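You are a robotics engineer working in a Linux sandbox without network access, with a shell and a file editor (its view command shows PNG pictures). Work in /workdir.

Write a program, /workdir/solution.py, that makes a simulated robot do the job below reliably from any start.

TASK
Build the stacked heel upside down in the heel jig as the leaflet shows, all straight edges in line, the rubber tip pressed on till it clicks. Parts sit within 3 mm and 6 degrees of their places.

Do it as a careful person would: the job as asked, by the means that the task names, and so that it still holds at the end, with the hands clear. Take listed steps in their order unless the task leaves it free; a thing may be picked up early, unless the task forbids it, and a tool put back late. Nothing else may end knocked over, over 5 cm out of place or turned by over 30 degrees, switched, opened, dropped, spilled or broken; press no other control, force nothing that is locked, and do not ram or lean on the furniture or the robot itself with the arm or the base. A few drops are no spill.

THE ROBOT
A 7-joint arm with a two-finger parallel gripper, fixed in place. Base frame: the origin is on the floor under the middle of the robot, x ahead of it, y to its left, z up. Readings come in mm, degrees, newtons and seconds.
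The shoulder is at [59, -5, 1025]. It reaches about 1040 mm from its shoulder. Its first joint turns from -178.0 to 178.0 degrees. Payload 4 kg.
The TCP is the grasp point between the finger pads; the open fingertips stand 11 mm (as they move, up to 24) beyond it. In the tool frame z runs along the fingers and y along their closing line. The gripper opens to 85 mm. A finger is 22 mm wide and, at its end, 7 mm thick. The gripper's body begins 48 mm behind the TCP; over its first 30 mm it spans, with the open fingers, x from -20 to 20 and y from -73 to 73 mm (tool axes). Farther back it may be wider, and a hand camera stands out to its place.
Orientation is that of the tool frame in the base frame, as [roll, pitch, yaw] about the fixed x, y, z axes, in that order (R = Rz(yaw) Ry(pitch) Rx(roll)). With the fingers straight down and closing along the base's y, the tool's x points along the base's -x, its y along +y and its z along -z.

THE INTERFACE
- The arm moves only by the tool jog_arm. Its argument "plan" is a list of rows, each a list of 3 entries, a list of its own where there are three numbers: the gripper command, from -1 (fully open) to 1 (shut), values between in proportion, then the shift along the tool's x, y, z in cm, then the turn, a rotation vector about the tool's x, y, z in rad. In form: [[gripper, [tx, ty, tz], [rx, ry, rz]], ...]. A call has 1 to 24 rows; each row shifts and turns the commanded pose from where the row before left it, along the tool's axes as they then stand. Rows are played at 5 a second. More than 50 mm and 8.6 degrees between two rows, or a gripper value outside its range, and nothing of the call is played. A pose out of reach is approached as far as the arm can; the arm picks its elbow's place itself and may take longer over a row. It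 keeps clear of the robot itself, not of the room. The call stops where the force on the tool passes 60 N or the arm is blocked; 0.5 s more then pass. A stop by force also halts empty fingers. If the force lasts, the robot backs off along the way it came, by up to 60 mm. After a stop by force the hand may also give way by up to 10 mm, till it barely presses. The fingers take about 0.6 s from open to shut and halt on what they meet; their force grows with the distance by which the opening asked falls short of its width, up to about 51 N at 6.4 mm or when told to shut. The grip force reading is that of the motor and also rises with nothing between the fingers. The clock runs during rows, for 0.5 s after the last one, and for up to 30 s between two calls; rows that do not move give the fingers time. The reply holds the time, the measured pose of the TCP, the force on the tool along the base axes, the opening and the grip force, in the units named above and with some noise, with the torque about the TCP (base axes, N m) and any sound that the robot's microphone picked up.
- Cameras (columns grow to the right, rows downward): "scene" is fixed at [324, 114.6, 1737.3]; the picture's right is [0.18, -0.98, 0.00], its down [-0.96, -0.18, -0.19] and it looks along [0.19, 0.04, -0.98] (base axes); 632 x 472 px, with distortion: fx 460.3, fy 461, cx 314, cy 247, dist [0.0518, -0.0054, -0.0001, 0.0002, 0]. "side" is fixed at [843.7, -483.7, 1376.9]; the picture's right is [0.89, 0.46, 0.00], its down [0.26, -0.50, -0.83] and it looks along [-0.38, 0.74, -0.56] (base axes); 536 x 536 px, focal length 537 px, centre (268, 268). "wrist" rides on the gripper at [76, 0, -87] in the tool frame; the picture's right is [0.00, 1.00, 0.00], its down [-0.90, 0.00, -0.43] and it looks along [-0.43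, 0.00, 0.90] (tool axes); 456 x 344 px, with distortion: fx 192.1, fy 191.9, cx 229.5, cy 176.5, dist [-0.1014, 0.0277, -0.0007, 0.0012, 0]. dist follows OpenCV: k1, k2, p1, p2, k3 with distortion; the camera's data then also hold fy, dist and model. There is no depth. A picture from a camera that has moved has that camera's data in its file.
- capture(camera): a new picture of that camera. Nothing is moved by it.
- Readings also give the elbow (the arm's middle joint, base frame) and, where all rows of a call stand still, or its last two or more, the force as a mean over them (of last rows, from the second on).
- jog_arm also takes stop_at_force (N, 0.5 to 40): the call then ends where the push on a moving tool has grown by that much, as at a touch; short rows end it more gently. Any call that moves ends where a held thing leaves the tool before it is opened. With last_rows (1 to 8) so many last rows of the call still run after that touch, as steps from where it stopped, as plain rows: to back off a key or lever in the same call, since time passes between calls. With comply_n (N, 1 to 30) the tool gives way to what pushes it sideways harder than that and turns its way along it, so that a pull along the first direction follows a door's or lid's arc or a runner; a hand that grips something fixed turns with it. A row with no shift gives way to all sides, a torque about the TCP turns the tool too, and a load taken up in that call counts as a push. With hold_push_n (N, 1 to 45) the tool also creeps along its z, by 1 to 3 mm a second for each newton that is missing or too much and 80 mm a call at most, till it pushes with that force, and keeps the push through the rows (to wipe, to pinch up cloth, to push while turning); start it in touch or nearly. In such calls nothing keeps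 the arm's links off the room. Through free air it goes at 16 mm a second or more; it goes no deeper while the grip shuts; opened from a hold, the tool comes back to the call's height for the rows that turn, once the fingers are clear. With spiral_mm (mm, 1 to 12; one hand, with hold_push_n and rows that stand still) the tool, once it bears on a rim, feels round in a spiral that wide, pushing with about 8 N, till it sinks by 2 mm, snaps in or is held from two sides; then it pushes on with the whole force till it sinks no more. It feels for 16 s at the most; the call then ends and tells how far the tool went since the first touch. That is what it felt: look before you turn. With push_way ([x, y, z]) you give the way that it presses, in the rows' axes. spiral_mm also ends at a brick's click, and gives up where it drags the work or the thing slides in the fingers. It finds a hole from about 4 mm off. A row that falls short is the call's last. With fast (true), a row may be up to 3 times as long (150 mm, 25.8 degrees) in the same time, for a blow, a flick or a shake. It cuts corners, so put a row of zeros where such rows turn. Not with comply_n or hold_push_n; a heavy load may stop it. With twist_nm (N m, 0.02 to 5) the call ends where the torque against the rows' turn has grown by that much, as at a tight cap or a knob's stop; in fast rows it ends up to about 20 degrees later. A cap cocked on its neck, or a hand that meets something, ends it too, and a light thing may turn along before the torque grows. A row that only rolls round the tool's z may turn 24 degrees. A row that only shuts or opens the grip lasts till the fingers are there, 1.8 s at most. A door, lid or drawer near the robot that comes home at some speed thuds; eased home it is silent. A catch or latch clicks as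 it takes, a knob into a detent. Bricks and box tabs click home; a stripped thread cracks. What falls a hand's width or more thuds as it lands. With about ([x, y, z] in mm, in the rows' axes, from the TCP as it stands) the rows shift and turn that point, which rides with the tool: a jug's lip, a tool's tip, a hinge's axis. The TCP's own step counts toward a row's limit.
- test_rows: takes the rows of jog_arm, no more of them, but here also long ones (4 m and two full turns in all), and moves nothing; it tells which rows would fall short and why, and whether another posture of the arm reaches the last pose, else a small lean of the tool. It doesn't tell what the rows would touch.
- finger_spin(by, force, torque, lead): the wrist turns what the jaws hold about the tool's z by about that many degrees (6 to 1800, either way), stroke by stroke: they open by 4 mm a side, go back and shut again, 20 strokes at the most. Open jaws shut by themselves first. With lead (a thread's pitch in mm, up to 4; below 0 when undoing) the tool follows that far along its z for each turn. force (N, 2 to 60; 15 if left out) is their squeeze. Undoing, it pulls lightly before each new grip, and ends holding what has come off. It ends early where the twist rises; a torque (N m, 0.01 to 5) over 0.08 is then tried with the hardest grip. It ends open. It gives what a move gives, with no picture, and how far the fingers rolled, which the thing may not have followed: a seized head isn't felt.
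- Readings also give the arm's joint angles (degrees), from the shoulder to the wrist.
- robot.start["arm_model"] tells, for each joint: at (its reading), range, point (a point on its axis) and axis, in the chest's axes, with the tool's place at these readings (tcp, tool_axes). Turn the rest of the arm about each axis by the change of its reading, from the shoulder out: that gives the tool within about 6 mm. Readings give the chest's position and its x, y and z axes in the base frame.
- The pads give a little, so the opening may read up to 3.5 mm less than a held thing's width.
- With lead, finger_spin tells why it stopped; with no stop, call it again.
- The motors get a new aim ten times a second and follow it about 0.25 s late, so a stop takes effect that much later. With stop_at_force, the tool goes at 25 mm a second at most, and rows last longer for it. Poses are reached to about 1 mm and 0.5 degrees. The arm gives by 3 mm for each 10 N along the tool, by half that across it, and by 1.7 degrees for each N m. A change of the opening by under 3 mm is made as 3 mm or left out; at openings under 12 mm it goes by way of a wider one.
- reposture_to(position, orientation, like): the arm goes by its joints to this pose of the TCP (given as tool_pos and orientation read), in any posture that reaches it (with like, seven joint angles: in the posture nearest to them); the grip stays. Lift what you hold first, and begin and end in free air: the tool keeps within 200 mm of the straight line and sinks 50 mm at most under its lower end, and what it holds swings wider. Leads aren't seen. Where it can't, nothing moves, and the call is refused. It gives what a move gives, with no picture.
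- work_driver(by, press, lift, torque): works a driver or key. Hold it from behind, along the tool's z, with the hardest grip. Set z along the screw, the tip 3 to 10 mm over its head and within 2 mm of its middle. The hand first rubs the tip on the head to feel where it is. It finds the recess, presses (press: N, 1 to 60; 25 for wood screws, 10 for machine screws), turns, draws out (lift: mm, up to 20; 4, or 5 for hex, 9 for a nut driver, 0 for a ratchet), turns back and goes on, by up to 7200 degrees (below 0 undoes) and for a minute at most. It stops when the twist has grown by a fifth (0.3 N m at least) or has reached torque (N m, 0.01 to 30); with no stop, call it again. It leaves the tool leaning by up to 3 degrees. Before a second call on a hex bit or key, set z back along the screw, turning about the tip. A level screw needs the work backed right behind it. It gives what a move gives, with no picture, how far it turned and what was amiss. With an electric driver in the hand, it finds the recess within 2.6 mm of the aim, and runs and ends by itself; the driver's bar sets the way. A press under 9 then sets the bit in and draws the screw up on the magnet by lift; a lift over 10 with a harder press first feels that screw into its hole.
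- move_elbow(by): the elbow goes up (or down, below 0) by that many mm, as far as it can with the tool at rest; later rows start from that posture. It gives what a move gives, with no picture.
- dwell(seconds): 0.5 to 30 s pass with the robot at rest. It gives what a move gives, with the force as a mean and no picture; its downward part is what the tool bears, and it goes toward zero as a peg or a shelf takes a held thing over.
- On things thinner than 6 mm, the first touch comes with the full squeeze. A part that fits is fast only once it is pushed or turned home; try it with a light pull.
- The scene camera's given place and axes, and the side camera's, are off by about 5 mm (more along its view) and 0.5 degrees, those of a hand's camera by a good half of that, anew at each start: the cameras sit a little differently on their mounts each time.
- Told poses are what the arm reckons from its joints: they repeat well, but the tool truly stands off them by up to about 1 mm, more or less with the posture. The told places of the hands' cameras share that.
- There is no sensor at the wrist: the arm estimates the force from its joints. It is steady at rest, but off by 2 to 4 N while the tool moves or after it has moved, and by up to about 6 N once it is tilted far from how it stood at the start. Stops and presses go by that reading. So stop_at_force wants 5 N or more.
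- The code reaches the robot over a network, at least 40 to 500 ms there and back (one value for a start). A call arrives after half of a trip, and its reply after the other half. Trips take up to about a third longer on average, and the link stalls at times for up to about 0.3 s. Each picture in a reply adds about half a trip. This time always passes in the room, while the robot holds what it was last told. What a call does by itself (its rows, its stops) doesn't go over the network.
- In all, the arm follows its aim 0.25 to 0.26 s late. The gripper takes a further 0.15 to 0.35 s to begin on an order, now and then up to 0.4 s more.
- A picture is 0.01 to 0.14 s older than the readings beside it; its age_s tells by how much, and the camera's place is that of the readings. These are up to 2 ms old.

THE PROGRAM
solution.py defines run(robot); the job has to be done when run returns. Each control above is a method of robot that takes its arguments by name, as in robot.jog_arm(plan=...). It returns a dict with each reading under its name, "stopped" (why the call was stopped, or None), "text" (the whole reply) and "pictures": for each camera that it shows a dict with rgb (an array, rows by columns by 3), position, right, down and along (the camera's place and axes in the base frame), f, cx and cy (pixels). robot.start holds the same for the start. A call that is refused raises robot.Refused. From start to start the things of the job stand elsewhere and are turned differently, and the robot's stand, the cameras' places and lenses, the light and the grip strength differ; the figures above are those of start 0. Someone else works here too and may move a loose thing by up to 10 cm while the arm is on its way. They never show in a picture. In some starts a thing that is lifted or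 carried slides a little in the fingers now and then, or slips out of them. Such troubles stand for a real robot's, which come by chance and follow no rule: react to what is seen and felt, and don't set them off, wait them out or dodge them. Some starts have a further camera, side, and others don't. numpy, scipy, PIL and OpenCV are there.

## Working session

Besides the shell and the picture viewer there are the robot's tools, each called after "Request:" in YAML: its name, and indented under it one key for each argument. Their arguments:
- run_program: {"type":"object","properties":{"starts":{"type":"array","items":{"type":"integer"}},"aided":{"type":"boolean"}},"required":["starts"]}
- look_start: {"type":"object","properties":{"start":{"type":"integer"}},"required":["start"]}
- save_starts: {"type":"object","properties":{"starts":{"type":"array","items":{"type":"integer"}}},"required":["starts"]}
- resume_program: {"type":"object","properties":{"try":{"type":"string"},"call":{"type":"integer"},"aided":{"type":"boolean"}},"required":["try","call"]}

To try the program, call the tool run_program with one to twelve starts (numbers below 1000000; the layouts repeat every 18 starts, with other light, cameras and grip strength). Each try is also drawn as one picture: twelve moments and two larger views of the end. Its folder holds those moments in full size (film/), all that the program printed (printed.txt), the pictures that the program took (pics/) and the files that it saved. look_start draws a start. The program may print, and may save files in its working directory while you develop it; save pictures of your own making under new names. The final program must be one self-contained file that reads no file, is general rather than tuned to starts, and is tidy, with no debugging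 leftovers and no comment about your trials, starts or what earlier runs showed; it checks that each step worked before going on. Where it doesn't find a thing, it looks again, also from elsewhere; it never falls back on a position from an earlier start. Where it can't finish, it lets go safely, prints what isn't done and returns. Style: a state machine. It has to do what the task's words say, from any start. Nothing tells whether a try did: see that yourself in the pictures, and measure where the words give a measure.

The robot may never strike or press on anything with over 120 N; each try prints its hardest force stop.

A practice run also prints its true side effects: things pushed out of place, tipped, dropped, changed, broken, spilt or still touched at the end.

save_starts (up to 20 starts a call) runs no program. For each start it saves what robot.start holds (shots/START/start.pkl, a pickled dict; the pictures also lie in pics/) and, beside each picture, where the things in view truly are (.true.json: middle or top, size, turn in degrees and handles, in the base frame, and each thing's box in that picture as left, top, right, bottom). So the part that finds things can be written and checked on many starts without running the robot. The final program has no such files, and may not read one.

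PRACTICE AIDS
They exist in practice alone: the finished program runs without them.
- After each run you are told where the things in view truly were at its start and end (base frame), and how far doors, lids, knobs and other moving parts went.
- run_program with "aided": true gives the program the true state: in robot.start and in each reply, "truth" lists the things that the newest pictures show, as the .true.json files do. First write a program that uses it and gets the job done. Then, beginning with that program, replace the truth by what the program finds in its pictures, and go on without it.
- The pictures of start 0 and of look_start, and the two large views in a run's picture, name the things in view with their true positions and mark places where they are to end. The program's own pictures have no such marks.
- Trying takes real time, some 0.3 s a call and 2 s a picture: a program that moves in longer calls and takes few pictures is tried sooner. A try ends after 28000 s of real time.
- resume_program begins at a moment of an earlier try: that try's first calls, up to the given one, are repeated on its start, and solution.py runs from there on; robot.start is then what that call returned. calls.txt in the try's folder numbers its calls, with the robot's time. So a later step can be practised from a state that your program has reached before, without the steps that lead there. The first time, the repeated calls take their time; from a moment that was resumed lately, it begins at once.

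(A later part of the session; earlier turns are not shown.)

```bash
cd /workdir && cat src/e_job.py
```

```text
# ------------------------------------------------------------------ the job

CALIBRATION_VIEWS = (           # the tool's roll, its stand back from the jig, its height over it
    (0, 60, 150), (-70, 0, 95), (-140, 50, 95), (-35, 75, 85), (70, 0, 150), (140, 10, 95),
    (60, 70, 95))
ENTRY_ROUNDS = (                # offsets from the measured pins: length, and ways against the tool
    (0.0, (0, 0)), (0.9, (180, 0)), (0.0, (0,)), (1.8, (180, 0)), (0.9, (90, 270)),
    (1.4, (135, 225, 45, 315)), (2.7, (180, 0)), (2.0, (90, 270)))
SEARCH_VIEWS = ((-85, 0), (-35, -65), (-35, 65))    # the tool's shifts from the place searched
PIN_BIAS = 0.55                 # the lit flanks of the pins draw their fit toward the camera
PRESS_FORCES = (15, 25, 35, 45)
FREE_AIR = 240.0                # over the bench
MOST_TROUBLES, MOST_STEPS = 25, 220


class State(Enum):
    SURVEY = auto()
    CALIBRATE = auto()
    LOCATE = auto()
    PICK = auto()
    SHIFT = auto()
    PLACE = auto()
    VERIFY = auto()
    PRESS = auto()
    RECOVER = auto()
    SEARCH = auto()
    RETRIEVE = auto()
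    DRAG = auto()
    DONE = auto()
    GIVE_UP = auto()


class Job:
    def __init__(self, robot):
        self.arm = Arm(robot)
        self.bench = None
        self.camera_places = []         # of the hand's camera, in the tool frame
        self.mount = None               # the error of the hand's camera
        self.scene_shift = np.zeros(3)  # and that of the scene camera
        self.pins = None                # the pose of the seat in the jig
        self.grasp, self.direct = None, False
        self.held = None                # the pose of the held part in the tool frame,
        self.gripped = None             # and what it was when the fingers shut
        self.last_place = None          # where the next part was last known to be
        self.tried_grasps, self.failed_turns = [], []
        self.park_side, self.search_roll = -1, 0

    @property
    def to_build(self):
        return LEAFLET_ORDER[len(self.bench.built) if self.bench else 0:]

    @property
    def part(self):
        return self.to_build[0]

    @property
    def rim(self):
        """How high over the pocket's floor the next part meets the pocket's rim or the pins."""
        return PLATE_TOP - POCKET_FLOOR if self.part is SEAT else PIN_TOP

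    # ---- looking and moving

    def look(self):
        """A view of the hand's camera. Its told place is steadier than the reading of the tool."""
        view = View(self.arm.picture("wrist"), self.mount)
        self.camera_places.append(inv(self.arm.pose) @ view.told)
        first, *_ = places = self.camera_places[:len(CALIBRATION_VIEWS)]
        camera = first @ twist(np.mean([untwist(inv(first) @ each) for each in places], 0))
        view.tool, view.opening = view.told @ inv(camera), self.arm.opening
        return view

    def body(self):
        """Points of the hand and of what it holds, in the tool frame."""
        points = hand_points(round(max(self.arm.opening, self.arm.opening_asked)))
        if self.held is None:
            return points
        return np.vstack([points, apply(self.held, part_points(self.part))])

    def travel(self, target):
        """Goes to the target: up, over whatever stands in the way, and down."""
        arm, points = self.arm, self.body()
        path = arm.arc_to(target)
        heights = self.bench.relief(self.part if self.held is not None else None)[0]
        cruise = max(pose[2, 3] + 12 - min(self.bench.headroom(heights, apply(pose, points)),
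                                           apply(pose, points)[:, 2].min() - self.bench.level - 8)
                     for pose in path)
        path = [raised(pose, max(0, cruise - pose[2, 3])) for pose in path]
        if path[0][2, 3] > arm.aim[2, 3] + 2:
            arm.move(path[0])
        arm.follow(path)
        if path[-1][2, 3] > target[2, 3]:
            arm.move(target)

    def park(self):
        """Takes the arm to the side of what the scene camera looks at."""
        arm, view = self.arm, View(self.arm.robot.start["pictures"]["scene"])
        middle = view.eye + view.pose[:3, 2] * (BENCH_HEIGHT - view.eye[2]) / view.pose[2, 2]
        middle = self.bench.jig[:3, 3] if self.bench else middle
        bearing = np.degrees(np.arctan2(*(middle - arm.shoulder)[1::-1])) + 80 * self.park_side
        roll = np.clip(arm.reading["joint angles"][6], -90, 90)
        target = tool_pose(arm.shoulder + 400 * heading(bearing), bearing + roll)
        if self.bench:
            self.travel(target)
        else:
            arm.follow(arm.arc_to(target))
        if arm.awkward:
            arm.straighten(target[2, 3])

    def update_loose(self, view):
        """Takes the poses of the part and its neighbours from a close view."""
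        bench, centre = self.bench, self.bench.loose[self.part]
        white = bench_colour(view, Grid(centre[:3, 3], 150, 4), bench.level)
        for part, pose in list(bench.loose.items()):
            if gap(pose, centre) < 110:
                fit = track(view, PartShape(part), pose, 12, range(-8, 9, 4))
                if likeness(view, part, fit, white) > 0:
                    bench.loose[part] = fit.pose
                elif part is self.part:
                    del bench.loose[part]
        if self.part not in bench.loose:
            bench.find_loose(view, self.to_build, Grid(centre[:3, 3], 170, 1.5))

    def measure_held(self, view):
        """Follows the part if it has slid in the fingers."""
        fit = fit_held(view, self.part, self.gripped, self.held)
        print("held", untwist(inv(self.gripped) @ fit.pose), round(fit.support, 2))  # DEV
        if fit.support < 0.5:
            raise Trouble("the part no longer lies in the fingers as it was gripped")
        self.held = fit.pose
        view.cover(apply(view.tool @ fit.pose, part_points(self.part)))

    def on_top(self, view, count):
        """The fit of the last of the first `count` parts, if it lies in its place in the jig."""
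        part, below = LEAFLET_ORDER[count - 1], stack_height(count - 1)
        shape, guess = PartShape(part, threaded=True), raised(self.pins, below)
        fit = track(view, shape, guess, 3, (-3, 0, 3))
        white = bench_colour(view, Grid(self.pins[:3, 3], 150, 4), self.bench.level)
        colour = top_colour(view, part, fit.pose)
        nearest = min(LEAFLET_ORDER[max(0, count - 2):count],
                      key=lambda each: colour_distance(each, colour, white))
        print("top", untwist(inv(guess) @ fit.pose)[[0, 1, 5]], round(fit.support, 2), colour - white, round(colour_distance(part, colour, white), 1), nearest.name)  # DEV
        turn = wrap(yaw_of(fit.pose) - yaw_of(guess))
        in_place = gap(fit.pose, self.bench.jig) < 4 and abs(turn) < 6
        return fit if fit.support > 0.42 and in_place and nearest is part else None

    def measure_stack(self, view, count):
        """Follows the pins, which may have shifted in the jig. Tells whether the stack is right."""
        top = self.on_top(view, count)
        if top is not None and count < len(LEAFLET_ORDER):
            bias = PIN_BIAS * heading(yaw_of(view.tool))
            shape, prior = PinShape(stack_height(count)), shifted(self.pins, bias)
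            starts = [shifted(prior, (x, y, 0)) for x in (-0.8, 0, 0.8) for y in (-0.8, 0, 0.8)]
            starts.append(raised(top.pose, -stack_height(count - 1)))
            fit = max((refine([view], shape, start, (2, 2, 0, 0, 0, 1), prior, (1.5, 1.2, 1.0))
                       for start in starts), key=lambda each: each.support)
            trust = np.interp(fit.support, (0.4, 0.85), (0.2, 0.9))
            self.pins = shifted(between(prior, fit.pose, trust), -bias)
            print("pins", untwist(inv(self.bench.jig) @ fit.pose)[[0, 1, 5]], round(fit.support, 2), untwist(inv(self.bench.jig) @ self.pins)[[0, 1, 5]])  # DEV
        return top is not None

    def stand_back(self, pose):
        """The pose from which the hand's camera looks down on what is under `pose`."""
        way = heading(yaw_of(pose))
        backs = [shifted(pose, -back * way) for back in np.linspace(STAND_BACK, 0, 7)]
        return next((each for each in backs if self.arm.reaches(each)), pose)

    def view_jig(self):
        """A view down on the jig, with an empty hand that stays clear of the stack."""
        arm = self.arm
        over = self.pins[:3, 3] + [0, 0, PIN_TOP + 22 + finger_reach(arm.opening)]
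        poses = [tool_pose(over, yaw) for yaw in (yaw_of(arm.aim), arm.wrist(self.pins)[1])]
        self.travel(self.stand_back(poses[0] if arm.reaches(poses[0]) else poses[1]))
        return self.look()

    def look_around(self, place):
        """Views of a place from three sides, from over whatever may lie there."""
        arm, bench, views = self.arm, self.bench, []
        bearing, heights = arm.wrist(make_pose(place))[1], bench.relief()[0]
        over = tool_pose([*place[:2], bench.level + 120], bearing + self.search_roll)
        makeshifts = sorted(itertools.product(range(-300, 301, 20), (0, 20, 40)),
                            key=lambda each: abs(each[0]) + 2 * each[1])
        for ahead, aside in SEARCH_VIEWS:
            for nudge, lean in makeshifts:      # for places too near or too far for the arm
                target = over @ twist([ahead, aside, 0, 0, lean, 0])
                target = shifted(target, nudge * heading(bearing))
                headroom = bench.headroom(heights, apply(target, self.body()))
                target = raised(target, max(0, 15 - headroom))
                if arm.reaches(target, 6):
                    self.travel(target)
                    views.append(self.look())
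                    break
        return views

    def likely_places(self):
        """Where to search for the next part, the likeliest places first."""
        bench, places = self.bench, []
        sweep = [bench.jig @ make_pose((x, y, 0)) for x in (0, -200, 200) for y in (-110, 110)]
        for pose in (bench.loose.get(self.part), self.last_place, bench.jig, *sweep):
            if pose is not None and all(gap(pose, other) > 60 for other in places):
                places.append(pose)
        return [pose[:3, 3] for pose in places]

    def can_grip(self):
        """Whether there is a grasp on the next part, if it lies flat where it was last seen."""
        pose = self.bench.loose.get(self.part)
        return (pose is not None and tilt_of(pose) < 1
                and plan_grasp(self.part, pose, self.bench, self.arm)[0] is not None)

    def over_jig(self):
        """The tool's pose with the held part clear over its place."""
        return raised(self.pins, self.rim + 15) @ inv(self.held)

    def held_height(self):
        return (self.arm.pose @ self.held)[2, 3] - self.pins[2, 3]

    def line_up(self, goal):
        """Brings the held part to the goal, as the hand's camera sees it."""
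        self.arm.move(goal @ inv(self.held))
        for _ in range(3):
            view = self.look()
            self.measure_held(view)
            seen = view.tool @ self.held
            off = np.abs(untwist(inv(goal) @ seen)).max()
            print("line", untwist(inv(goal) @ seen))  # DEV
            if off > 0.2:
                self.arm.move(between(seen, goal, 0.75) @ inv(seen) @ self.arm.aim)
            if off < 1.2:
                return

    def try_entry(self, offset):
        """Lowers the held part gently, and tells by its height whether it has gone in."""
        arm, part, rim = self.arm, self.part, self.rim
        self.line_up(shifted(self.pins, offset + [0, 0, rim + 3.5]))
        arm.feel_down(11 if part is SEAT else 9, pace=1.0, force=5.0)
        if part is TIP:
            arm.clicked = False
            arm.push(10)
        arm.rest()
        print("entry", offset[:2], untwist(inv(self.pins) @ arm.pose @ self.held), arm.reading["contact_force"])  # DEV
        return self.held_height() < rim - {SEAT: 2.6, TIP: 1.0}.get(part, 3.5)

    def send_home(self):
        """Lowers a part that has gone in, or presses the tip on. Tells whether it can be left."""
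        arm, home = self.arm, stack_height(len(self.bench.built))
        if self.part is TIP:
            self.press_till_click()
            return arm.clicked or self.held_height() < home + 1
        for force in (9, 12, 15):
            if self.held_height() < home + 1.3:
                return True
            arm.feel_down(self.held_height() - home + 3, force=force)
            print("down", untwist(inv(self.pins) @ self.arm.pose @ self.held), "home", home, self.arm.reading["contact_force"])  # DEV
        return self.held_height() < (home + 1.8 if self.part is SEAT else PIN_TOP - 8)

    def press_till_click(self):
        for force in PRESS_FORCES:
            if not self.arm.clicked:
                self.arm.push(force)
                print("press", force, round(self.arm.fingertips - self.pins[2, 3], 2), self.arm.reading["contact_force"], self.arm.clicked)  # DEV

    def rise(self):
        """Goes straight up until the hand and its load are clear of what is under them."""
        arm, bench = self.arm, self.bench
        arm.ease_off()
        points = apply(arm.pose, self.body())
        over_jig = np.linalg.norm(points[:, :2] - bench.jig[:2, 3], axis=1).min() < 80
        clear = bench.level + (POCKET_FLOOR + PIN_TOP + 22 if over_jig else 40)
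        if points[:, 2].min() < clear - 3:
            arm.move(raised(arm.aim, clear - points[:, 2].min()))

    def let_go(self):
        self.arm.ease_off()
        self.held = None
        self.arm.open_to(self.grasp.opening)
        self.arm.rest()

    # ---- states

    def survey(self):
        """Finds the jig, the parts and the obstacles in the scene camera's picture."""
        self.park()
        view = View(self.arm.picture("scene"))
        view.pose = shifted(view.told, self.scene_shift)
        if self.bench is None:
            jig = find_jig(view, Grid(view.eye, 850, 3), BENCH_HEIGHT)
            if jig is None:
                self.park_side *= -1
                raise Trouble("the jig is not in sight")
            self.bench = Bench(BENCH_HEIGHT, jig)
        self.bench.survey(view, self.to_build)
        return State.CALIBRATE if self.mount is None else State.SEARCH

    def calibrate(self):
        """Views the jig from several sides and feels for its floor, to true up both cameras."""
        arm, bench, shape = self.arm, self.bench, JigShape()
        jig, views, poses = bench.jig, [], []
        bearing = arm.wrist(jig)[1]
        arm.open_to(FULL_OPENING)
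        for roll, back, height in CALIBRATION_VIEWS:
            over = tool_pose(jig[:3, 3] + [0, 0, PLATE_TOP + height], bearing + roll)
            target = shifted(over, -back * heading(bearing + roll))
            self.travel(target if arm.reaches(target) else over)
            view = self.look()
            fit = track(view, shape, jig, 10 if views else 25, (-3, 0, 3), (20, 20, 10, 0, 0, 20))
            print("jig", fit.pose[:3, 3].round(1), round(yaw_of(fit.pose), 2), round(fit.support, 2))  # DEV
            if fit.support > 0.55:
                jig = fit.pose
                views.append(view)
                poses.append(jig)
        if len(views) < 4:
            raise Trouble("the hand's camera does not make out the jig")
        arm.open_to(0.0)
        over = apply(jig, SEAT.middle + [0, 0, POCKET_FLOOR + 22 + finger_reach(0)])
        self.travel(tool_pose(over, yaw_of(arm.aim)))
        if not arm.feel_down(34):
            raise Trouble("the fingers did not feel the jig's floor")
        arm.rest()
        level = arm.fingertips - POCKET_FLOOR
        arm.move(raised(arm.aim, 40))
        self.mount, jig = fit_mount(views, poses, level)
        print("mount", untwist(self.mount).round(2), jig[:3, 3].round(2), round(yaw_of(jig), 2))  # DEV
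        self.scene_shift = jig[:3, 3] - bench.jig[:3, 3]
        bench.shift(self.scene_shift)
        bench.jig, self.pins = jig, raised(jig, POCKET_FLOOR)
        return State.LOCATE

    def locate(self):
        """Hovers over the next part until a close look bears out the planned grasp."""
        bench, part, grasps, hovering = self.bench, self.part, [], None
        for _ in range(6):
            if part not in bench.loose:
                raise Trouble(f"the {part.name} is not where it was seen")
            pose = self.last_place = bench.loose[part]
            self.grasp, self.direct = plan_grasp(part, pose, bench, self.arm, grasps,
                                                 self.failed_turns)
            if self.grasp is None:
                return State.RETRIEVE if grasps else State.SEARCH
            grasps.append(self.grasp)
            hover = self.grasp.hover(pose)
            if hovering is not None and np.abs(untwist(inv(hovering) @ hover)).max() < 15:
                return State.PICK
            self.arm.open_to(self.grasp.opening)
            self.travel(hover)
            view, hovering = self.look(), hover
            self.update_loose(view)
            if part not in bench.loose:
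                bench.vacant.append(apply(pose, part.middle))
            elif part is TIP and shows_holes(view, TIP, bench.loose[TIP]):
                print("The rubber tip lies with its holes up and is turned over.")
                bench.loose[TIP] = turned_over(TIP, bench.loose[TIP])
                return State.RETRIEVE
        raise Trouble(f"the {part.name} does not stay put")

    def pick(self):
        """Feels for the bench on both sides of the part, looks once more and grips."""
        arm, bench, part, grasp = self.arm, self.bench, self.part, self.grasp
        pose = bench.loose[part]
        arm.open_to(grasp.opening)
        arm.move(grasp.hover(pose))
        print("grasp", grasp.turn, grasp.lean, grasp.play, self.direct)  # DEV
        touched = arm.feel_down(arm.fingertips - bench.level + 4)
        arm.rest()
        ground = arm.fingertips
        print("ground", touched, round(ground - bench.level, 2))  # DEV
        if abs(ground - bench.level) > 3:
            arm.move(grasp.hover(pose))
            raise Trouble(f"the fingers did not come down beside the {part.name}")
        pose = raised(pose, ground - pose[2, 3] if touched else 0)
        arm.move(grasp.tool(pose))
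        fit = track(self.look(), PartShape(part), pose, 4, range(-8, 9, 4))
        if fit.support < 0.55:
            arm.move(raised(arm.aim, HOVER))
            raise Trouble(f"the {part.name} is no longer between the fingers")
        pose = fit.pose
        print("pre", untwist(inv(arm.pose) @ grasp.tool(pose)).round(2))  # DEV
        if np.abs(untwist(inv(arm.pose) @ grasp.tool(pose))).max() > 1.5:
            arm.move(grasp.tool(pose))
        if not arm.shut_on(grasp.width):
            arm.open_to(grasp.opening)
            arm.move(raised(arm.aim, HOVER))
            raise Trouble(f"the fingers closed to {arm.opening:.0f} mm, not on the {part.name}")
        view = self.look()
        fit = track(view, PartShape(part), pose, 4, range(-8, 9, 4))
        print("shut", arm.opening, round(grasp.width, 1), untwist(inv(pose) @ fit.pose).round(2), round(fit.support, 2))  # DEV
        self.held = self.gripped = inv(view.tool) @ (fit.pose if fit.support > 0.7 else pose)
        arm.move(raised(arm.aim, 25))
        return State.PLACE if self.direct else State.SHIFT

    def shift(self):
        """Sets the held part down where it can be gripped from straight above."""
        arm, bench, part = self.arm, self.bench, self.part
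        setting = setting_down(part, self.held)
        spot = free_spot(part, arm.pose, setting, bench, arm)
        if spot is None:
            raise Trouble(f"there is no room to set down the {part.name}")
        self.travel(raised(spot @ setting, 20))
        arm.feel_down(24)
        print("set", arm.reading["tool_pos"], arm.reading["joint angles"], arm.reading["stopped"])  # DEV
        self.let_go()
        bench.loose[part] = spot
        arm.move(raised(arm.aim, 2 * HOVER if tilt_of(setting) < 130 else HOVER))
        return State.SURVEY if self.tried_grasps else State.LOCATE

    def place(self):
        """Lowers the seat into the pocket, or a lift or the tip on to the pins."""
        arm, bench, part = self.arm, self.bench, self.part
        bench.loose.pop(part, None)
        self.travel(self.stand_back(self.over_jig()))
        for length, ways in ENTRY_ROUNDS:
            view = self.look()
            self.measure_held(view)
            if part is SEAT:
                fit = refine([view], JigShape(), bench.jig, (1, 1, 0, 0, 0, 1))
                print("jig", untwist(inv(bench.jig) @ fit.pose).round(2), round(fit.support, 2))  # DEV
                self.pins = raised(fit.pose, POCKET_FLOOR)
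            else:
                self.measure_stack(view, len(bench.built))
            arm.move(self.over_jig())
            for way in ways:
                if self.try_entry(length * heading(yaw_of(arm.aim) + way)) and self.send_home():
                    self.let_go()
                    self.rise()
                    self.last_place = bench.jig
                    return State.VERIFY
                arm.ease_off()
                arm.move(raised(arm.aim, self.over_jig()[2, 3] - arm.aim[2, 3]))
            arm.move(self.stand_back(self.over_jig()))
        raise Trouble(f"the {part.name} does not go in")

    def verify(self):
        """Looks whether the part just placed lies on the stack as it should."""
        part = self.part
        if not self.measure_stack(self.view_jig(), len(self.bench.built) + 1):
            raise Trouble(f"the {part.name} is not on the stack")
        if part is TIP:
            return State.PRESS
        self.bench.built.append(part)
        self.last_place = self.grasp = None
        self.tried_grasps, self.failed_turns, self.bench.vacant = [], [], []
        print(f"The {part.name} is in place.")
        return State.LOCATE

    def press(self):
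        """Feels with the shut fingers whether the tip is down, and presses it on if it is not."""
        arm, top = self.arm, raised(self.pins, stack_height(len(LEAFLET_ORDER)))
        arm.open_to(0.0)
        self.travel(tool_pose(top[:3, 3] + [0, 0, 16 + finger_reach(0)], yaw_of(arm.aim)))
        if not arm.feel_down(20):
            raise Trouble("the fingers did not meet the rubber tip")
        arm.push(10)
        self.press_till_click()
        proud = arm.fingertips - top[2, 3]
        print("proud", round(proud, 2), arm.clicked)  # DEV
        self.rise()
        fit = self.on_top(self.view_jig(), len(LEAFLET_ORDER))
        if fit is None:
            raise Trouble("the rubber tip is not on the stack")
        if proud > (2.0 if arm.clicked else 0.7):
            print(f"The rubber tip stands {proud:.1f} mm proud and is taken off again.")
            self.bench.loose[TIP] = raised(fit.pose, proud)
            return State.RETRIEVE
        self.bench.built.append(TIP)
        print("The rubber tip has clicked home." if arm.clicked
              else "The rubber tip is down, but no click was heard.")
        return State.DONE

    def recover(self):
        """Gets the hand empty and clear of the work, for a fresh look at everything."""
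        arm = self.arm
        arm.rest()
        if self.grasp is not None:
            self.failed_turns.append(self.grasp.turn)
        if self.held is not None and arm.held_width is None:
            self.last_place = arm.pose @ self.held
            self.bench.loose.pop(self.part, None)
            self.let_go()
        if arm.cramped:
            arm.straighten(BENCH_HEIGHT + FREE_AIR)
        if self.bench is not None:
            self.rise()
        if self.held is not None:
            return State.SHIFT
        arm.open_to(FULL_OPENING)
        return State.SURVEY

    def search(self):
        """Finds out with the hand's camera where and how the next part lies."""
        bench, part = self.bench, self.part
        home = raised(self.pins, stack_height(len(bench.built)))
        for place in self.likely_places():
            views, grid = self.look_around(place), Grid(place, 120, 2)
            fit = find_askew(views, part, grid, bench.level, bench.could_lie)
            if fit.support < 0.8:
                levels = (bench.level, home[2, 3], self.pins[2, 3] + self.rim)
                fit = best_fit([fit, find_level(views, part, grid, levels, bench.could_lie)])
            print("search", place, round(fit.support, 2), None if fit.pose is None else untwist(fit.pose))  # DEV
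            if fit.support > 0.65:
                break
        else:
            if self.can_grip():
                return State.LOCATE
            bench.loose.pop(part, None)
            self.park_side *= -1
            self.search_roll = {0: 60, 60: -60, -60: 0}[self.search_roll]
            raise Trouble(f"the {part.name} is not in sight")
        pose, bench.loose[part], self.park_side = fit.pose, fit.pose, -1
        off = untwist(inv(home) @ pose)
        if (np.abs(off) < [3, 3, 2.5, 3, 3, 5]).all() or (part is TIP and self.arm.clicked):
            del bench.loose[part]
            return State.VERIFY
        bench.map_clutter()
        if tilt_of(pose) < 4 and apply(pose, part.middle)[2] < bench.level + 3:
            bench.loose[part] = laid_flat(pose, bench.level)
            if self.can_grip():
                return State.LOCATE
        return State.RETRIEVE

    def retrieve(self):
        """Takes up a part that lies askew or on top of something."""
        arm, part = self.arm, self.part
        pose = self.last_place = self.bench.loose[part]
        grasp, tool = plan_rescue(part, pose, self.bench, arm, self.tried_grasps)
        if grasp is None:               # then it is first moved as it lies, to where there is room
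            pose = turned_over(part, pose)
            grasp, tool = plan_rescue(part, pose, self.bench, arm, self.tried_grasps)
        if grasp is None:
            return State.DRAG
        print("rescue", grasp, lean_against(inv(tool) @ pose), round(arm.roll(tool)))  # DEV
        self.grasp = grasp
        self.tried_grasps.append(tool)
        arm.open_to(grasp.opening)
        self.travel(drawn_back(tool, APPROACH))
        arm.feel_toward(tool)
        arm.rest()
        short = np.linalg.norm(arm.pose[:3, 3] - tool[:3, 3])
        print("short", round(short, 1))  # DEV
        if short > 3.5 or not arm.shut_on(grasp.width):
            arm.open_to(grasp.opening)
            arm.move(drawn_back(tool, APPROACH))
            raise Trouble(f"the fingers did not get hold of the {part.name}")
        self.held = inv(arm.pose) @ pose
        self.rise()
        return State.SHIFT

    def drag(self):
        """Draws a part that there is no room to grip into the open, with the shut fingers on it."""
        arm, bench, part = self.arm, self.bench, self.part
        over, way = plan_drag(part, bench.loose[part], bench, arm)
        if over is None:
            raise Trouble(f"there is no room to get at the {part.name}")
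        arm.open_to(0.0)
        self.travel(over)
        arm.feel_down(arm.fingertips - bench.level + 2)
        if arm.fingertips < bench.level + 4:
            raise Trouble(f"the fingers did not meet the {part.name}")
        print("drag", way, round(arm.fingertips - bench.level, 1), round(tilt_of(over)))  # DEV
        arm.wipe(way, 8)
        print("dragged", round(arm.fingertips - bench.level, 1), arm.reading["contact_force"], arm.reading["stopped"])  # DEV
        self.last_place = shifted(bench.loose.pop(part), way)
        return State.RECOVER

    def finish(self):
        """Sets down what is still held, takes the hand clear and tells how far the job has got."""
        for step in (self.recover, self.shift, self.park) if self.bench else ():
            try:
                if step != self.shift or self.held is not None:
                    step()
            except Exception as trouble:
                print(f"While clearing away: {trouble}.")
        if self.to_build:
            print("Not done:", ", ".join(part.name for part in self.to_build))
        else:
            print("The heel is built.")


def run(robot):
    job, state, troubles = Job(robot), State.SURVEY, 0
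    for _ in range(MOST_STEPS):
        if state in (State.DONE, State.GIVE_UP):
            break
        try:
            state = getattr(job, state.name.lower())()
        except Exception as trouble:        # a refused call or a failed fit also gets a fresh look
            print(f"{state.name}: {trouble}.")
            if not isinstance(trouble, Trouble): import traceback; print("EXC", traceback.format_exc())  # DEV
            troubles += 1
            state = State.RECOVER if troubles < MOST_TROUBLES else State.GIVE_UP
    job.finish()
```

```bash
cd /workdir && grep -l "pop" runs/*/dev.txt; grep -n "pop" runs/*/dev.txt | head -20
```

```text
runs/018_start11/dev.txt
runs/025_start6/dev.txt
runs/027_start61/dev.txt
runs/027_start71/dev.txt
runs/030_start129/dev.txt
runs/018_start11/dev.txt:171:[936 p104]    ! {'heard': 'pop'} [547.3, 221.5, 828.0] 58.0 [16.1, 45.4, -15.3, 82.5, 14.1, 55.7, 8.2]
runs/025_start6/dev.txt:219:[1390 p153]    ! {'heard': 'pop'} [511.2, 256.0, 827.3] 46.0 [5.8, 50.6, -43.9, 86.4, 38.9, 60.1, -14.2]
runs/027_start61/dev.txt:108:[415 p49]    ! {'heard': 'pop'} [546.2, 218.4, 827.9] 46.0 [16.7, 44.5, -13.0, 83.8, 11.5, 54.0, 11.7]
runs/027_start71/dev.txt:183:[654 p77]    ! {'heard': 'pop'} [546.3, 363.6, 828.6] 58.1 [36.5, 52.6, -0.8, 64.4, 1.2, 64.4, 7.3]
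runs/030_start129/dev.txt:116:[438 p52]    ! {'heard': 'pop'} [511.1, 255.9, 828.2] 58.1 [35.6, 42.2, 10.1, 87.4, -8.2, 52.5, 21.5]
```

```bash
cd /workdir && for f in runs/018_start11 runs/025_start6 runs/027_start61 runs/027_start71 runs/030_start129; do echo "== $f"; n=$(grep -n pop $f/dev.txt | head -1 | cut -d: -f1); sed -n "$((n-10)),$((n+8))p" $f/dev.txt | cut -c1-220; done; ls runs/030_start129; cat src/z_dev.py
```

```text
== runs/018_start11
[915 p102] pins [-0.11  1.53 -0.52] 0.89 [-0.14  1.   -0.49]
[919 p103] held [-0.8  -0.08 -0.06  2.01 -0.04 -0.4 ] 0.87
[919 p103] line [ 0.11  0.26  0.26  3.26 -0.01  0.44]
[921 p104] held [-0.79 -0.14 -0.07  2.19 -0.04 -0.43] 0.89
[921 p104] line [ 0.01 -0.28 -0.08  0.89  0.28 -0.11]
[928 p104] entry [0. 0.] True [ 0.02 -0.07 55.14  0.59 -0.13 -0.02] [-3.6, -3.9, 10.4]
[930 p104] press 15 55.6 [-4.5, -2.7, 13.9] False
[932 p104] press 25 55.22 [-8.4, -4.4, 24.1] False
[932 p104]    ! {'heard': 'snap'} [547.2, 221.5, 826.5] 46.0 [16.0, 45.4, -15.4, 83.1, 14.3, 54.6, 8.1]
[934 p104] press 35 52.7 [-11.1, -6.7, 42.5] True
[936 p104]    ! {'heard': 'pop'} [547.3, 221.5, 828.0] 58.0 [16.1, 45.4, -15.3, 82.5, 14.1, 55.7, 8.2]
[943 p105] top [0.83 0.78 0.34] 0.54 [ 0.05 -0.01 -1.16] 0.4 rubber tip
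[951 p105] proud 1.5 True
[956 p106] top [0.74 0.91 0.5 ] 0.64 [ 0.04 -0.01 -1.12] 0.3 rubber tip
[956 p106] The rubber tip is pressed on.
[964 p106] The heel is built.
== runs/025_start6
[1371 p151] pins [1.11 0.34 0.24] 0.89 [ 1.11 -0.19  0.24]
[1375 p152] held [-1.06 -0.56 -0.04  1.52  0.01  0.02] 0.87
[1375 p152] line [ 0.44 -0.04  0.33  1.87  0.03  0.29]
[1377 p153] held [-1.13 -0.54 -0.04  1.56  0.01  0.11] 0.89
[1377 p153] line [-0.05  0.01 -0.16  0.51  0.11  0.36]
[1384 p153] entry [0. 0.] True [-0.59  0.61 55.54  0.64 -0.13 -0.06] [-2.2, -1.1, 9.6]
[1386 p153] press 15 56.43 [-1.7, -1.7, 14.6] False
[1388 p153] press 25 55.93 [-3.3, -3.4, 24.5] False
[1388 p153]    ! {'heard': 'snap'} [511.4, 256.4, 825.8] 46.0 [5.7, 50.6, -44.0, 86.9, 39.4, 59.4, -14.7]
[1390 p153] press 35 52.35 [-7.8, -6.1, 33.9] True
[1390 p153]    ! {'heard': 'pop'} [511.2, 256.0, 827.3] 46.0 [5.8, 50.6, -43.9, 86.4, 38.9, 60.1, -14.2]
[1398 p154] top [-0.66  0.77  0.57] 0.7 [ 0.05 -0.02 -1.13] 0.5 rubber tip
[1405 p154] proud 1.74 True
[1410 p155] top [-0.55  1.27  0.56] 0.69 [ 0.05 -0.02 -1.11] 0.4 rubber tip
[1410 p155] The rubber tip is pressed on.
[1417 p155] The heel is built.
== runs/027_start61
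[393 p47] pins [ 0.54  1.29 -0.09] 0.89 [ 0.52  0.73 -0.09]
[398 p48] held [-0.52  0.04  0.    1.11 -0.02 -0.97] 0.89
[398 p48] line [ 0.47 -1.03 -0.04  1.58 -0.08  0.22]
[400 p49] held [-0.55  0.04  0.    1.37 -0.03 -0.93] 0.87
[400 p49] line [-0.3   0.57  0.15  1.09  0.05 -0.13]
[408 p49] entry [0. 0.] False [-0.25  0.71 55.43  0.51 -0.04 -0.14] [2.1, -0.6, 9.0]
[410 p49] press 15 56.67 [-0.2, -0.1, 14.5] False
[413 p49] press 25 56.63 [-3.5, -3.4, 24.4] False
[413 p49]    ! {'heard': 'snap'} [546.3, 219.2, 826.5] 46.0 [16.5, 44.7, -13.2, 83.9, 11.4, 53.5, 11.9]
[415 p49] press 35 52.59 [-6.4, -3.6, 32.4] True
[415 p49]    ! {'heard': 'pop'} [546.2, 218.4, 827.9] 46.0 [16.7, 44.5, -13.0, 83.8, 11.5, 54.0, 11.7]
[424 p50] top [ 0.39 -0.26  0.47] 0.69 [ 0.04  0.   -1.12] 0.4 rubber tip
[432 p50] proud 1.4 True
[438 p51] top [ 0.33 -0.39  0.74] 0.67 [ 0.04  0.01 -1.13] 0.5 rubber tip
[438 p51] The rubber tip is pressed on.
[446 p51] The heel is built.
== runs/027_start71
[630 p75] pins [0.04 1.36 0.11] 0.89 [0.07 0.81 0.1 ]
[635 p76] held [-0.26  0.08 -0.03  1.31  0.05  2.72] 0.84
[635 p76] line [-0.28 -1.28  0.48  2.83  0.34  0.82]
[638 p77] held [-0.32  0.03 -0.03  1.58  0.07  2.85] 0.85
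[638 p77] line [-0.28  0.16  0.04  1.1   0.16  0.45]
[646 p77] entry [0. 0.] True [ 0.41  1.01 55.43  0.54 -0.1   0.14] [-2.7, -2.2, 9.8]
[648 p77] press 15 55.7 [-5.2, -3.8, 16.9] False
[650 p77] press 25 54.96 [-7.2, -6.7, 25.0] False
[650 p77]    ! {'heard': 'snap'} [546.5, 363.1, 827.1] 45.9 [36.3, 52.5, -0.9, 65.1, 1.1, 63.2, 7.5]
[652 p77] press 35 53.16 [-9.7, -9.0, 34.4] True
[654 p77]    ! {'heard': 'pop'} [546.3, 363.6, 828.6] 58.1 [36.5, 52.6, -0.8, 64.4, 1.2, 64.4, 7.3]
[662 p78] top [ 0.35  1.43 -1.62] 0.59 [ 0.05  0.01 -1.09] 0.5 rubber tip
[671 p78] proud 1.44 True
[677 p79] top [0.29 1.4  1.16] 0.6 [ 0.04  0.01 -1.11] 0.5 rubber tip
[677 p79] The rubber tip is pressed on.
[686 p79] The heel is built.
== runs/030_start129
[414 p50] pins [ 0.42  1.13 -0.27] 0.89 [ 0.41  0.58 -0.26]
[418 p51] held [ 0.3   0.21 -0.01  1.81 -0.01 -0.  ] 0.82
[418 p51] line [-0.47 -0.9  -0.5   2.73 -0.    0.51]
[422 p52] held [ 0.31  0.22 -0.01  1.56 -0.01 -0.07] 0.87
[422 p52] line [ 0.46 -0.69 -0.12  0.33  0.13 -0.04]
[430 p52] entry [0. 0.] [-0.26  1.16 55.58  0.23 -0.08 -0.11] [-2.0, -1.7, 9.4]
[432 p52] press 15 55.5 [-3.8, -1.6, 16.3] False
[434 p52] press 25 55.46 [-6.1, -2.0, 25.8] False
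[434 p52]    ! {'heard': 'snap'} [510.9, 255.7, 826.7] 45.9 [35.4, 42.2, 10.0, 87.8, -8.5, 51.7, 21.9]
[436 p52] press 35 52.8 [-11.3, -4.5, 35.6] True
[438 p52]    ! {'heard': 'pop'} [511.1, 255.9, 828.2] 58.1 [35.6, 42.2, 10.1, 87.4, -8.2, 52.5, 21.5]
[446 p53] top [-0.1   1.16  0.7 ] 0.57 [ 0.06 -0.01 -1.14] 0.5 rubber tip
[454 p53] proud 1.4 True
[460 p54] top [-0.3   1.24  1.13] 0.58 [ 0.05 -0.02 -1.17] 0.5 rubber tip
[460 p54] The rubber tip has clicked home.
[469 p54] The heel is built.
calls.txt
dev.txt
film
film.png
log.pkl
pics
printed.txt
solution.py


import pickle
np.set_printoptions(suppress=True, precision=2)
_run, _LOG, _print = run, [], print
_ARM = []; _PURE = []; _LIMIT = [2600]
_DEV = open("dev.txt", "w")
def print(*a):
    head = f"[{_ARM[0].reading['time']:.0f} p{len(_LOG)-1}]" if _ARM else ""
    _print(head, *a, file=_DEV, flush=True)
    if len(a) == 1 and "in place" not in a[0] or a[0] == "Not done:": _print(head, *a)
_init = Arm.__init__
def _new_init(self, robot):
    _init(self, robot); _ARM.append(self); _PURE.append(self.aim); jog = robot.jog_arm
    def spy(plan, **k):
        for _, t, r in plan: _PURE[0] = _PURE[0] @ twist(np.r_[np.array(t) * 10, np.degrees(r)])
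        return jog(plan=plan, **k)
    robot.jog_arm = spy
Arm.__init__ = _new_init
_take = Arm.take
def _new_take(self, reply):
    extra = {k: str(v)[:90] for k, v in reply.items() if k not in ('tool_pos','orientation','contact_force','moment','opening','grasp_force','time','stopped','text','truth','pictures','joint angles','elbow','mean force',"joints allow a turn about the tool's z of",'chest position','chest axes') and 'changed by as much' not in str(v)}
    if extra: print("   !", extra, reply['tool_pos'], reply['opening'], reply['joint angles'])
    _take(self, reply)
Arm.take = _new_take
_JOB = []
_jinit = Job.__init__
def _new_jinit(self, robot):
    _jinit(self, robot); _JOB.append(self)
Job.__init__ = _new_jinit
def _picture(self, camera):
    self.rest()
    r = self.robot.capture(camera=camera)
    if self.reading['time'] > _LIMIT[0]: raise SystemExit("too long")
    import inspect
    j = _JOB[0]
    _LOG.append(dict(pic=r["pictures"][camera], camera=camera, state={k: v for k, v in self.reading.items() if k != 'pictures'}, truth=r.get("truth"),
        tag=[f.function for f in inspect.stack()[1:5] if f.function not in ('look', 'run', 'view_jig')][0], mount=j.mount, aim=self.aim, pure=_PURE[0], held=j.held, pins=j.pins,
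        built=len(j.bench.built) if j.bench else 0, level=j.bench and j.bench.level, jig=j.bench and j.bench.jig,
        loose=j.bench and {p.width: q for p, q in j.bench.loose.items()}))
    return r["pictures"][camera]
Arm.picture = _picture
_N = [0]
_recover = Job.recover
def _new_recover(self):
    robot, self.arm.robot = self.arm.robot, None
    reading, self.arm.reading = self.arm.reading, None
    _N[0] += 1
    if _N[0] < 4 and self.bench and self.to_build:
        d = dict(self.__dict__, arm=dict(self.arm.__dict__), grasp=None, time=reading['time'], bench=dict(self.bench.__dict__, scene=None, grid=self.bench.grid.corner + 480, built=len(self.bench.built), loose={p.width: q for p, q in self.bench.loose.items()}))
        pickle.dump(d, open(f"job{_N[0]}.pkl", "wb"))
    self.arm.robot, self.arm.reading = robot, reading
    return _recover(self)
Job.recover = _new_recover
def run(robot):
    try:
        _run(robot)
    finally:
        pickle.dump(_LOG, open("log.pkl", "wb")); _DEV.close()
```

```bash
cd /workdir && for f in runs/030_start1* runs/029_start1* runs/028_start1*; do echo "== $f"; grep -E "press|proud|snap|pop" $f/dev.txt | cut -c1-150 | tail -8; done | head -220
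```

```text
== runs/030_start119
[397 p55] press 25 56.87 [-6.7, -1.7, 25.0] False
[398 p55] press 35 53.25 [-9.1, -4.2, 36.1] False
[400 p55] press 45 52.83 [-11.6, -5.5, 46.3] False
[417 p56] press 15 65.48 [-2.6, -1.0, 13.9] False
[419 p56] press 25 65.04 [-6.7, -1.6, 25.9] False
[419 p56]    ! {'heard': 'snap'} [545.4, 221.8, 839.8] 0.0 [15.2, 43.4, -15.9, 84.3, 13.4, 54.0, 9.8]
[421 p56] press 35 64.08 [-7.8, -3.8, 34.4] True
[421 p56] proud 0.08 True
== runs/030_start123
[444 p51] press 15 56.01 [-3.0, -3.1, 14.8] False
[446 p51] press 25 55.77 [-6.1, -4.7, 23.8] False
[446 p51]    ! {'heard': 'snap'} [581.9, 255.8, 826.8] 46.0 [22.9, 49.4, -6.4, 72.5, 6.1, 59.1, 14.3]
[448 p51] press 35 53.17 [-9.7, -6.4, 35.9] True
[465 p52] proud 0.36 True
== runs/030_start124
[425 p49] press 15 55.47 [-3.5, -2.1, 13.4] False
[425 p49]    ! {'heard': 'snap'} [475.0, 290.3, 827.5] 46.0 [27.7, 41.6, -11.9, 90.0, 10.5, 50.4, 1.6]
[427 p49] press 25 53.91 [-7.2, -5.2, 24.1] True
[444 p50] proud 0.52 True
== runs/030_start125
[395 p54] press 15 55.65 [-3.3, -4.7, 17.0] False
[397 p54] press 25 55.51 [-6.2, -6.4, 24.7] False
[397 p54]    ! {'heard': 'snap'} [545.9, 362.3, 826.5] 45.9 [32.1, 52.6, -9.6, 65.8, 8.5, 62.6, 2.7]
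[399 p54] press 35 53.15 [-7.5, -10.7, 34.9] True
[451 p60] proud 0.48 True
== runs/030_start126
[488 p63] press 25 54.95 [-6.8, -3.6, 26.3] False
[490 p63] press 35 53.05 [-6.3, -3.7, 33.2] False
[492 p63] press 45 52.63 [-9.9, -6.3, 46.0] False
[509 p64] press 15 65.2 [-3.4, -3.1, 15.5] False
[511 p64] press 25 64.96 [-6.9, -3.0, 27.2] False
[511 p64]    ! {'heard': 'snap'} [616.0, 219.9, 839.9] 0.0 [5.5, 54.8, -35.3, 67.6, 31.3, 66.5, 4.5]
[512 p64] press 35 64.08 [-8.6, -6.1, 35.7] True
[512 p64] proud 0.08 True
== runs/030_start127
[533 p62] press 15 55.12 [-2.3, -4.0, 15.9] False
[533 p62]    ! {'heard': 'snap'} [617.2, 291.1, 827.2] 46.0 [23.4, 55.5, -9.4, 59.3, 8.3, 66.1, 13.8]
[535 p62] press 25 53.9 [-7.8, -4.8, 25.2] True
[551 p63] proud 0.24 True
== runs/030_start128
[382 p53] press 25 55.55 [-5.1, -3.4, 23.9] False
[384 p53] press 35 53.33 [-7.9, -6.5, 35.0] False
[386 p53] press 45 52.95 [-10.8, -8.2, 43.9] False
[402 p54] press 15 65.34 [-1.0, -0.1, 13.2] False
[404 p54] press 25 65.14 [-5.5, -2.5, 26.2] False
[404 p54]    ! {'heard': 'snap'} [545.0, 363.1, 840.4] 0.0 [31.9, 51.3, -10.2, 66.0, 8.9, 63.2, 2.4]
[406 p54] press 35 64.24 [-7.4, -5.3, 30.9] True
[406 p54] proud 0.24 True
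== runs/030_start129
[432 p52] press 15 55.5 [-3.8, -1.6, 16.3] False
[434 p52] press 25 55.46 [-6.1, -2.0, 25.8] False
[434 p52]    ! {'heard': 'snap'} [510.9, 255.7, 826.7] 45.9 [35.4, 42.2, 10.0, 87.8, -8.5, 51.7, 21.9]
[436 p52] press 35 52.8 [-11.3, -4.5, 35.6] True
[438 p52]    ! {'heard': 'pop'} [511.1, 255.9, 828.2] 58.1 [35.6, 42.2, 10.1, 87.4, -8.2, 52.5, 21.5]
[454 p53] proud 1.4 True
== runs/030_start130
[392 p55] press 15 55.79 [-3.9, -2.3, 14.6] False
[392 p55]    ! {'heard': 'snap'} [580.4, 255.6, 827.5] 45.9 [19.0, 49.6, -14.2, 73.1, 13.2, 59.1, 9.5]
[394 p55] press 25 54.41 [-7.9, -5.1, 25.3] True
[410 p56] proud 0.38 True
== runs/030_start131
[496 p59] press 15 56.1 [-1.0, -2.1, 12.9] False
[496 p59]    ! {'heard': 'snap'} [474.8, 219.8, 828.0] 45.9 [12.9, 39.7, -23.7, 97.6, 20.8, 48.0, -0.9]
[498 p59] press 25 54.46 [-4.2, -3.8, 23.7] True
[515 p60] proud 0.16 True
== runs/030_start132
[383 p49] press 15 55.72 [-5.2, -1.7, 14.7] False
[383 p49]    ! {'heard': 'snap'} [510.9, 256.1, 828.0] 46.1 [22.7, 42.2, -11.4, 88.7, 10.3, 49.9, 7.4]
[384 p49] press 25 54.72 [-8.3, -3.1, 25.0] True
[400 p50] proud 0.5 True
== runs/030_start133
[341 p50] press 25 55.69 [-4.9, -4.1, 24.8] False
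[343 p50] press 35 53.18 [-7.6, -4.9, 35.9] False
[344 p50] press 45 52.64 [-10.6, -6.7, 46.1] False
[360 p51] press 15 65.32 [-0.4, -4.0, 14.8] False
[362 p51] press 25 65.22 [-3.5, -5.2, 24.4] False
[362 p51]    ! {'heard': 'snap'} [546.0, 220.5, 839.3] 0.0 [17.1, 43.1, -12.6, 84.2, 10.8, 53.9, 11.9]
[364 p51] press 35 64.04 [-9.5, -6.5, 35.7] True
[364 p51] proud 0.04 True
== runs/029_start100
[501 p56] press 15 55.49 [-4.1, -3.7, 14.9] False
[501 p56]    ! {'heard': 'snap'} [545.6, 361.9, 827.9] 46.0 [33.5, 52.4, -6.8, 65.5, 6.2, 63.1, 3.8]
[503 p56] press 25 54.11 [-7.3, -6.6, 24.6] True
[522 p57] proud 0.4 True
== runs/029_start112
[497 p55] press 25 55.89 [-4.8, -4.9, 25.1] False
[499 p55] press 35 53.41 [-5.5, -5.5, 31.4] False
[501 p55] press 45 53.15 [-10.7, -8.6, 43.3] False
[520 p56] press 15 65.18 [-1.1, -3.0, 14.6] False
[523 p56] press 25 65.1 [-3.4, -3.9, 23.5] False
[523 p56]    ! {'heard': 'snap'} [580.6, 256.7, 839.5] 0.0 [18.9, 48.8, -14.5, 72.6, 12.7, 60.3, 9.8]
[525 p56] press 35 64.08 [-8.8, -6.1, 36.1] True
[525 p56] proud 0.08 True
== runs/029_start113
[401 p55] press 15 55.66 [0.0, -3.7, 15.0] False
[403 p55] press 25 55.46 [-3.3, -5.8, 24.0] False
[403 p55]    ! {'heard': 'snap'} [475.7, 220.0, 826.7] 46.1 [7.1, 41.6, -32.5, 98.4, 28.6, 48.3, -9.5]
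[404 p55] press 35 53.54 [-5.1, -6.1, 31.7] True
[419 p56] proud 0.44 True
== runs/029_start114
[444 p61] press 25 55.39 [-8.4, -2.1, 23.8] False
[446 p61] press 35 53.06 [-10.3, -5.1, 34.7] False
[448 p61] press 45 52.7 [-13.2, -6.5, 45.5] False
[464 p62] press 15 65.28 [-3.0, -1.4, 19.0] False
[466 p62] press 25 65.28 [-4.2, -2.8, 24.8] False
[466 p62]    ! {'heard': 'snap'} [512.4, 255.3, 839.5] 0.0 [23.9, 41.2, -9.1, 87.7, 7.8, 51.7, 8.1]
[468 p62] press 35 64.28 [-9.3, -3.1, 29.4] True
[468 p62] proud 0.28 True
== runs/029_start115
[353 p54] press 15 55.25 [-3.2, -1.2, 15.2] False
[353 p54]    ! {'heard': 'snap'} [546.7, 221.1, 827.4] 46.1 [15.3, 44.9, -16.1, 84.0, 14.5, 53.6, 9.5]
[355 p54] press 25 53.72 [-8.6, -3.2, 26.7] True
[369 p55] proud 0.22 True
== runs/029_start116
[410 p56] press 15 55.28 [-5.3, -1.4, 15.3] False
[410 p56]    ! {'heard': 'snap'} [581.1, 255.3, 827.8] 45.9 [20.1, 49.8, -12.4, 72.2, 11.8, 60.0, 11.0]
[412 p56] press 25 53.96 [-7.8, -3.7, 24.2] True
[427 p57] proud 0.38 True
== runs/029_start117
[553 p72] press 15 54.9 [-2.6, -1.7, 16.3] False
[553 p72]    ! {'heard': 'snap'} [405.3, 292.2, 827.7] 45.9 [26.2, 37.9, -21.3, 100.8, 18.2, 46.0, -11.5]
[554 p72] press 25 53.58 [-5.0, -2.2, 22.6] True
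[570 p73] proud 0.3 True
== runs/029_start118
[469 p58] press 25 55.99 [-3.5, -4.2, 25.0] False
[471 p58] press 35 53.5 [-4.2, -7.4, 34.7] False
[473 p58] press 45 53.2 [-6.1, -10.2, 43.1] False
[492 p59] press 15 65.48 [-1.7, -2.1, 15.4] False
[494 p59] press 25 65.48 [-3.3, -4.0, 25.5] False
[494 p59]    ! {'heard': 'snap'} [544.6, 361.8, 840.5] 0.0 [40.2, 50.6, 7.6, 66.6, -6.5, 63.2, 13.1]
[496 p59] press 35 64.5 [-4.2, -9.4, 34.8] True
[496 p59] proud 0.5 True
== runs/029_start119
[533 p86] press 25 56.45 [-7.1, -2.9, 25.4] False
[534 p86] press 35 53.2 [-8.7, -3.9, 34.8] False
[536 p86] press 45 52.94 [-12.0, -5.8, 45.5] False
[553 p87] press 15 65.5 [-6.2, -2.4, 15.8] False
[554 p87] press 25 65.3 [-7.7, -4.3, 24.3] False
[554 p87]    ! {'heard': 'snap'} [544.7, 221.3, 840.0] 0.0 [16.0, 43.2, -14.8, 84.4, 12.7, 54.0, 10.3]
[556 p87] press 35 64.3 [-11.1, -4.8, 37.0] True
[556 p87] proud 0.3 True
== runs/029_start120
[490 p55] press 15 55.51 [-3.9, -3.3, 15.1] False
[490 p55]    ! {'heard': 'snap'} [510.8, 255.3, 827.3] 46.1 [17.0, 44.6, -21.7, 86.6, 19.2, 53.8, -0.2]
[492 p55] press 25 54.1 [-8.1, -4.9, 25.7] True
[510 p56] proud 0.26 True
== runs/029_start121
[493 p56] press 15 56.03 [-5.1, -2.6, 14.4] False
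[493 p56]    ! {'heard': 'snap'} [653.2, 256.5, 828.9] 46.0 [16.8, 59.3, -18.1, 52.4, 17.1, 71.1, 12.8]
[495 p56] press 25 54.99 [-8.7, -5.1, 25.8] True
[514 p57] proud 0.42 True
== runs/029_start122
[344 p49] press 15 55.43 [-4.3, -1.9, 13.8] False
[344 p49]    ! {'heard': 'snap'} [510.9, 256.3, 827.0] 46.0 [22.8, 43.3, -11.7, 86.3, 10.4, 53.0, 6.9]
[346 p49] press 25 53.43 [-7.6, -3.3, 27.1] True
[361 p50] proud 0.52 True
== runs/028_start100
== runs/028_start101
[527 p64] press 15 55.7 [-4.7, -2.9, 14.1] False
[527 p64]    ! {'heard': 'snap'} [543.9, 217.8, 829.1] 46.0 [13.8, 42.8, -16.2, 88.2, 13.3, 48.5, 11.3]
[529 p64] press 25 55.01 [-9.2, -5.3, 24.8] True
[546 p65] proud 0.38 True
== runs/028_start102
[529 p72] press 15 55.89 [-3.3, -4.1, 13.4] False
[529 p72]    ! {'heard': 'snap'} [512.1, 257.0, 828.2] 46.0 [26.3, 42.5, -5.6, 87.0, 5.2, 51.7, 11.6]
[531 p72] press 25 54.63 [-6.4, -6.7, 24.4] True
[546 p73] proud 0.52 True
== runs/028_start103
[515 p55] press 15 55.46 [-5.1, -0.8, 15.8] False
[517 p55] press 25 55.22 [-8.7, -2.6, 25.5] False
[517 p55]    ! {'heard': 'snap'} [652.2, 256.1, 826.8] 46.0 [21.2, 58.7, -6.2, 51.9, 6.3, 70.9, 18.3]
[519 p55] press 35 53.36 [-12.0, -4.3, 35.5] True
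[538 p56] proud 0.42 True
== runs/028_start104
[423 p51] press 25 55.22 [-3.4, -4.2, 25.2] False
[425 p51] press 35 53.18 [-5.7, -4.6, 37.1] False
[427 p51] press 45 52.84 [-8.6, -7.4, 48.9] False
[446 p52] press 15 65.4 [-1.3, -3.0, 16.5] False
[448 p52] press 25 65.32 [-3.8, -6.0, 25.0] False
[448 p52]    ! {'heard': 'snap'} [510.2, 256.2, 839.5] 0.0 [12.0, 44.6, -30.4, 87.4, 26.1, 55.0, -5.7]
[450 p52] press 35 63.8 [-5.7, -7.3, 35.8] True
[450 p52] proud -0.2 True
== runs/028_start105
[383 p49] press 15 55.75 [-2.1, -1.9, 14.3] False
[383 p49]    ! {'heard': 'snap'} [581.1, 255.8, 827.7] 45.8 [20.5, 49.2, -10.9, 73.3, 10.0, 58.5, 12.0]
[385 p49] press 25 54.25 [-6.0, -4.0, 24.1] True
[400 p50] proud 0.38 True
== runs/028_start106
[419 p58] press 15 55.45 [-3.8, -4.8, 14.0] False
[419 p58]    ! {'heard': 'snap'} [470.9, 287.4, 827.9] 46.0 [14.8, 43.1, -32.3, 94.7, 29.3, 48.0, -13.0]
[421 p58] press 25 53.79 [-5.2, -6.8, 25.2] True
[436 p59] proud 0.1 True
== runs/028_start107
[423 p59] press 15 56.31 [-3.9, -4.3, 14.9] False
[425 p59] press 25 55.73 [-6.5, -6.3, 24.8] False
[425 p59]    ! {'heard': 'snap'} [545.1, 362.9, 827.0] 46.0 [33.1, 52.4, -7.7, 66.0, 6.9, 62.4, 3.4]
[426 p59] press 35 53.43 [-9.0, -9.0, 35.7] True
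[442 p60] proud 0.3 True
== runs/028_start108
[573 p62] press 15 55.3 [-4.2, -2.4, 14.4] False
[573 p62]    ! {'heard': 'snap'} [616.8, 220.3, 827.7] 46.0 [14.0, 53.0, -16.3, 66.3, 14.8, 64.0, 13.9]
[575 p62] press 25 54.44 [-10.4, -4.5, 26.3] True
[594 p63] proud 0.38 True
== runs/028_start109
[528 p61] press 15 55.68 [-3.8, -2.5, 15.4] False
[528 p61]    ! {'heard': 'snap'} [616.5, 291.5, 828.1] 46.0 [24.1, 55.8, -8.7, 58.2, 8.3, 67.4, 12.9]
[530 p61] press 25 54.51 [-8.2, -4.4, 25.1] True
[546 p62] proud 0.56 True
== runs/028_start110
[420 p55] press 15 56.54 [-2.5, -1.0, 14.8] False
[420 p55]    ! {'heard': 'snap'} [546.3, 363.0, 829.3] 46.1 [32.1, 53.2, -10.2, 64.1, 9.2, 64.7, 2.1]
[421 p55] press 25 55.6 [-6.1, -4.8, 24.8] True
[436 p56] proud 0.3 True
== runs/028_start111
[354 p51] press 15 55.12 [-4.3, -3.0, 15.5] False
[354 p51]    ! {'heard': 'snap'} [512.3, 257.2, 828.8] 46.0 [21.7, 43.5, -13.7, 86.2, 12.3, 53.2, 6.2]
[356 p51] press 25 54.18 [-8.0, -5.7, 26.7] True
[371 p52] proud 0.4 True
```

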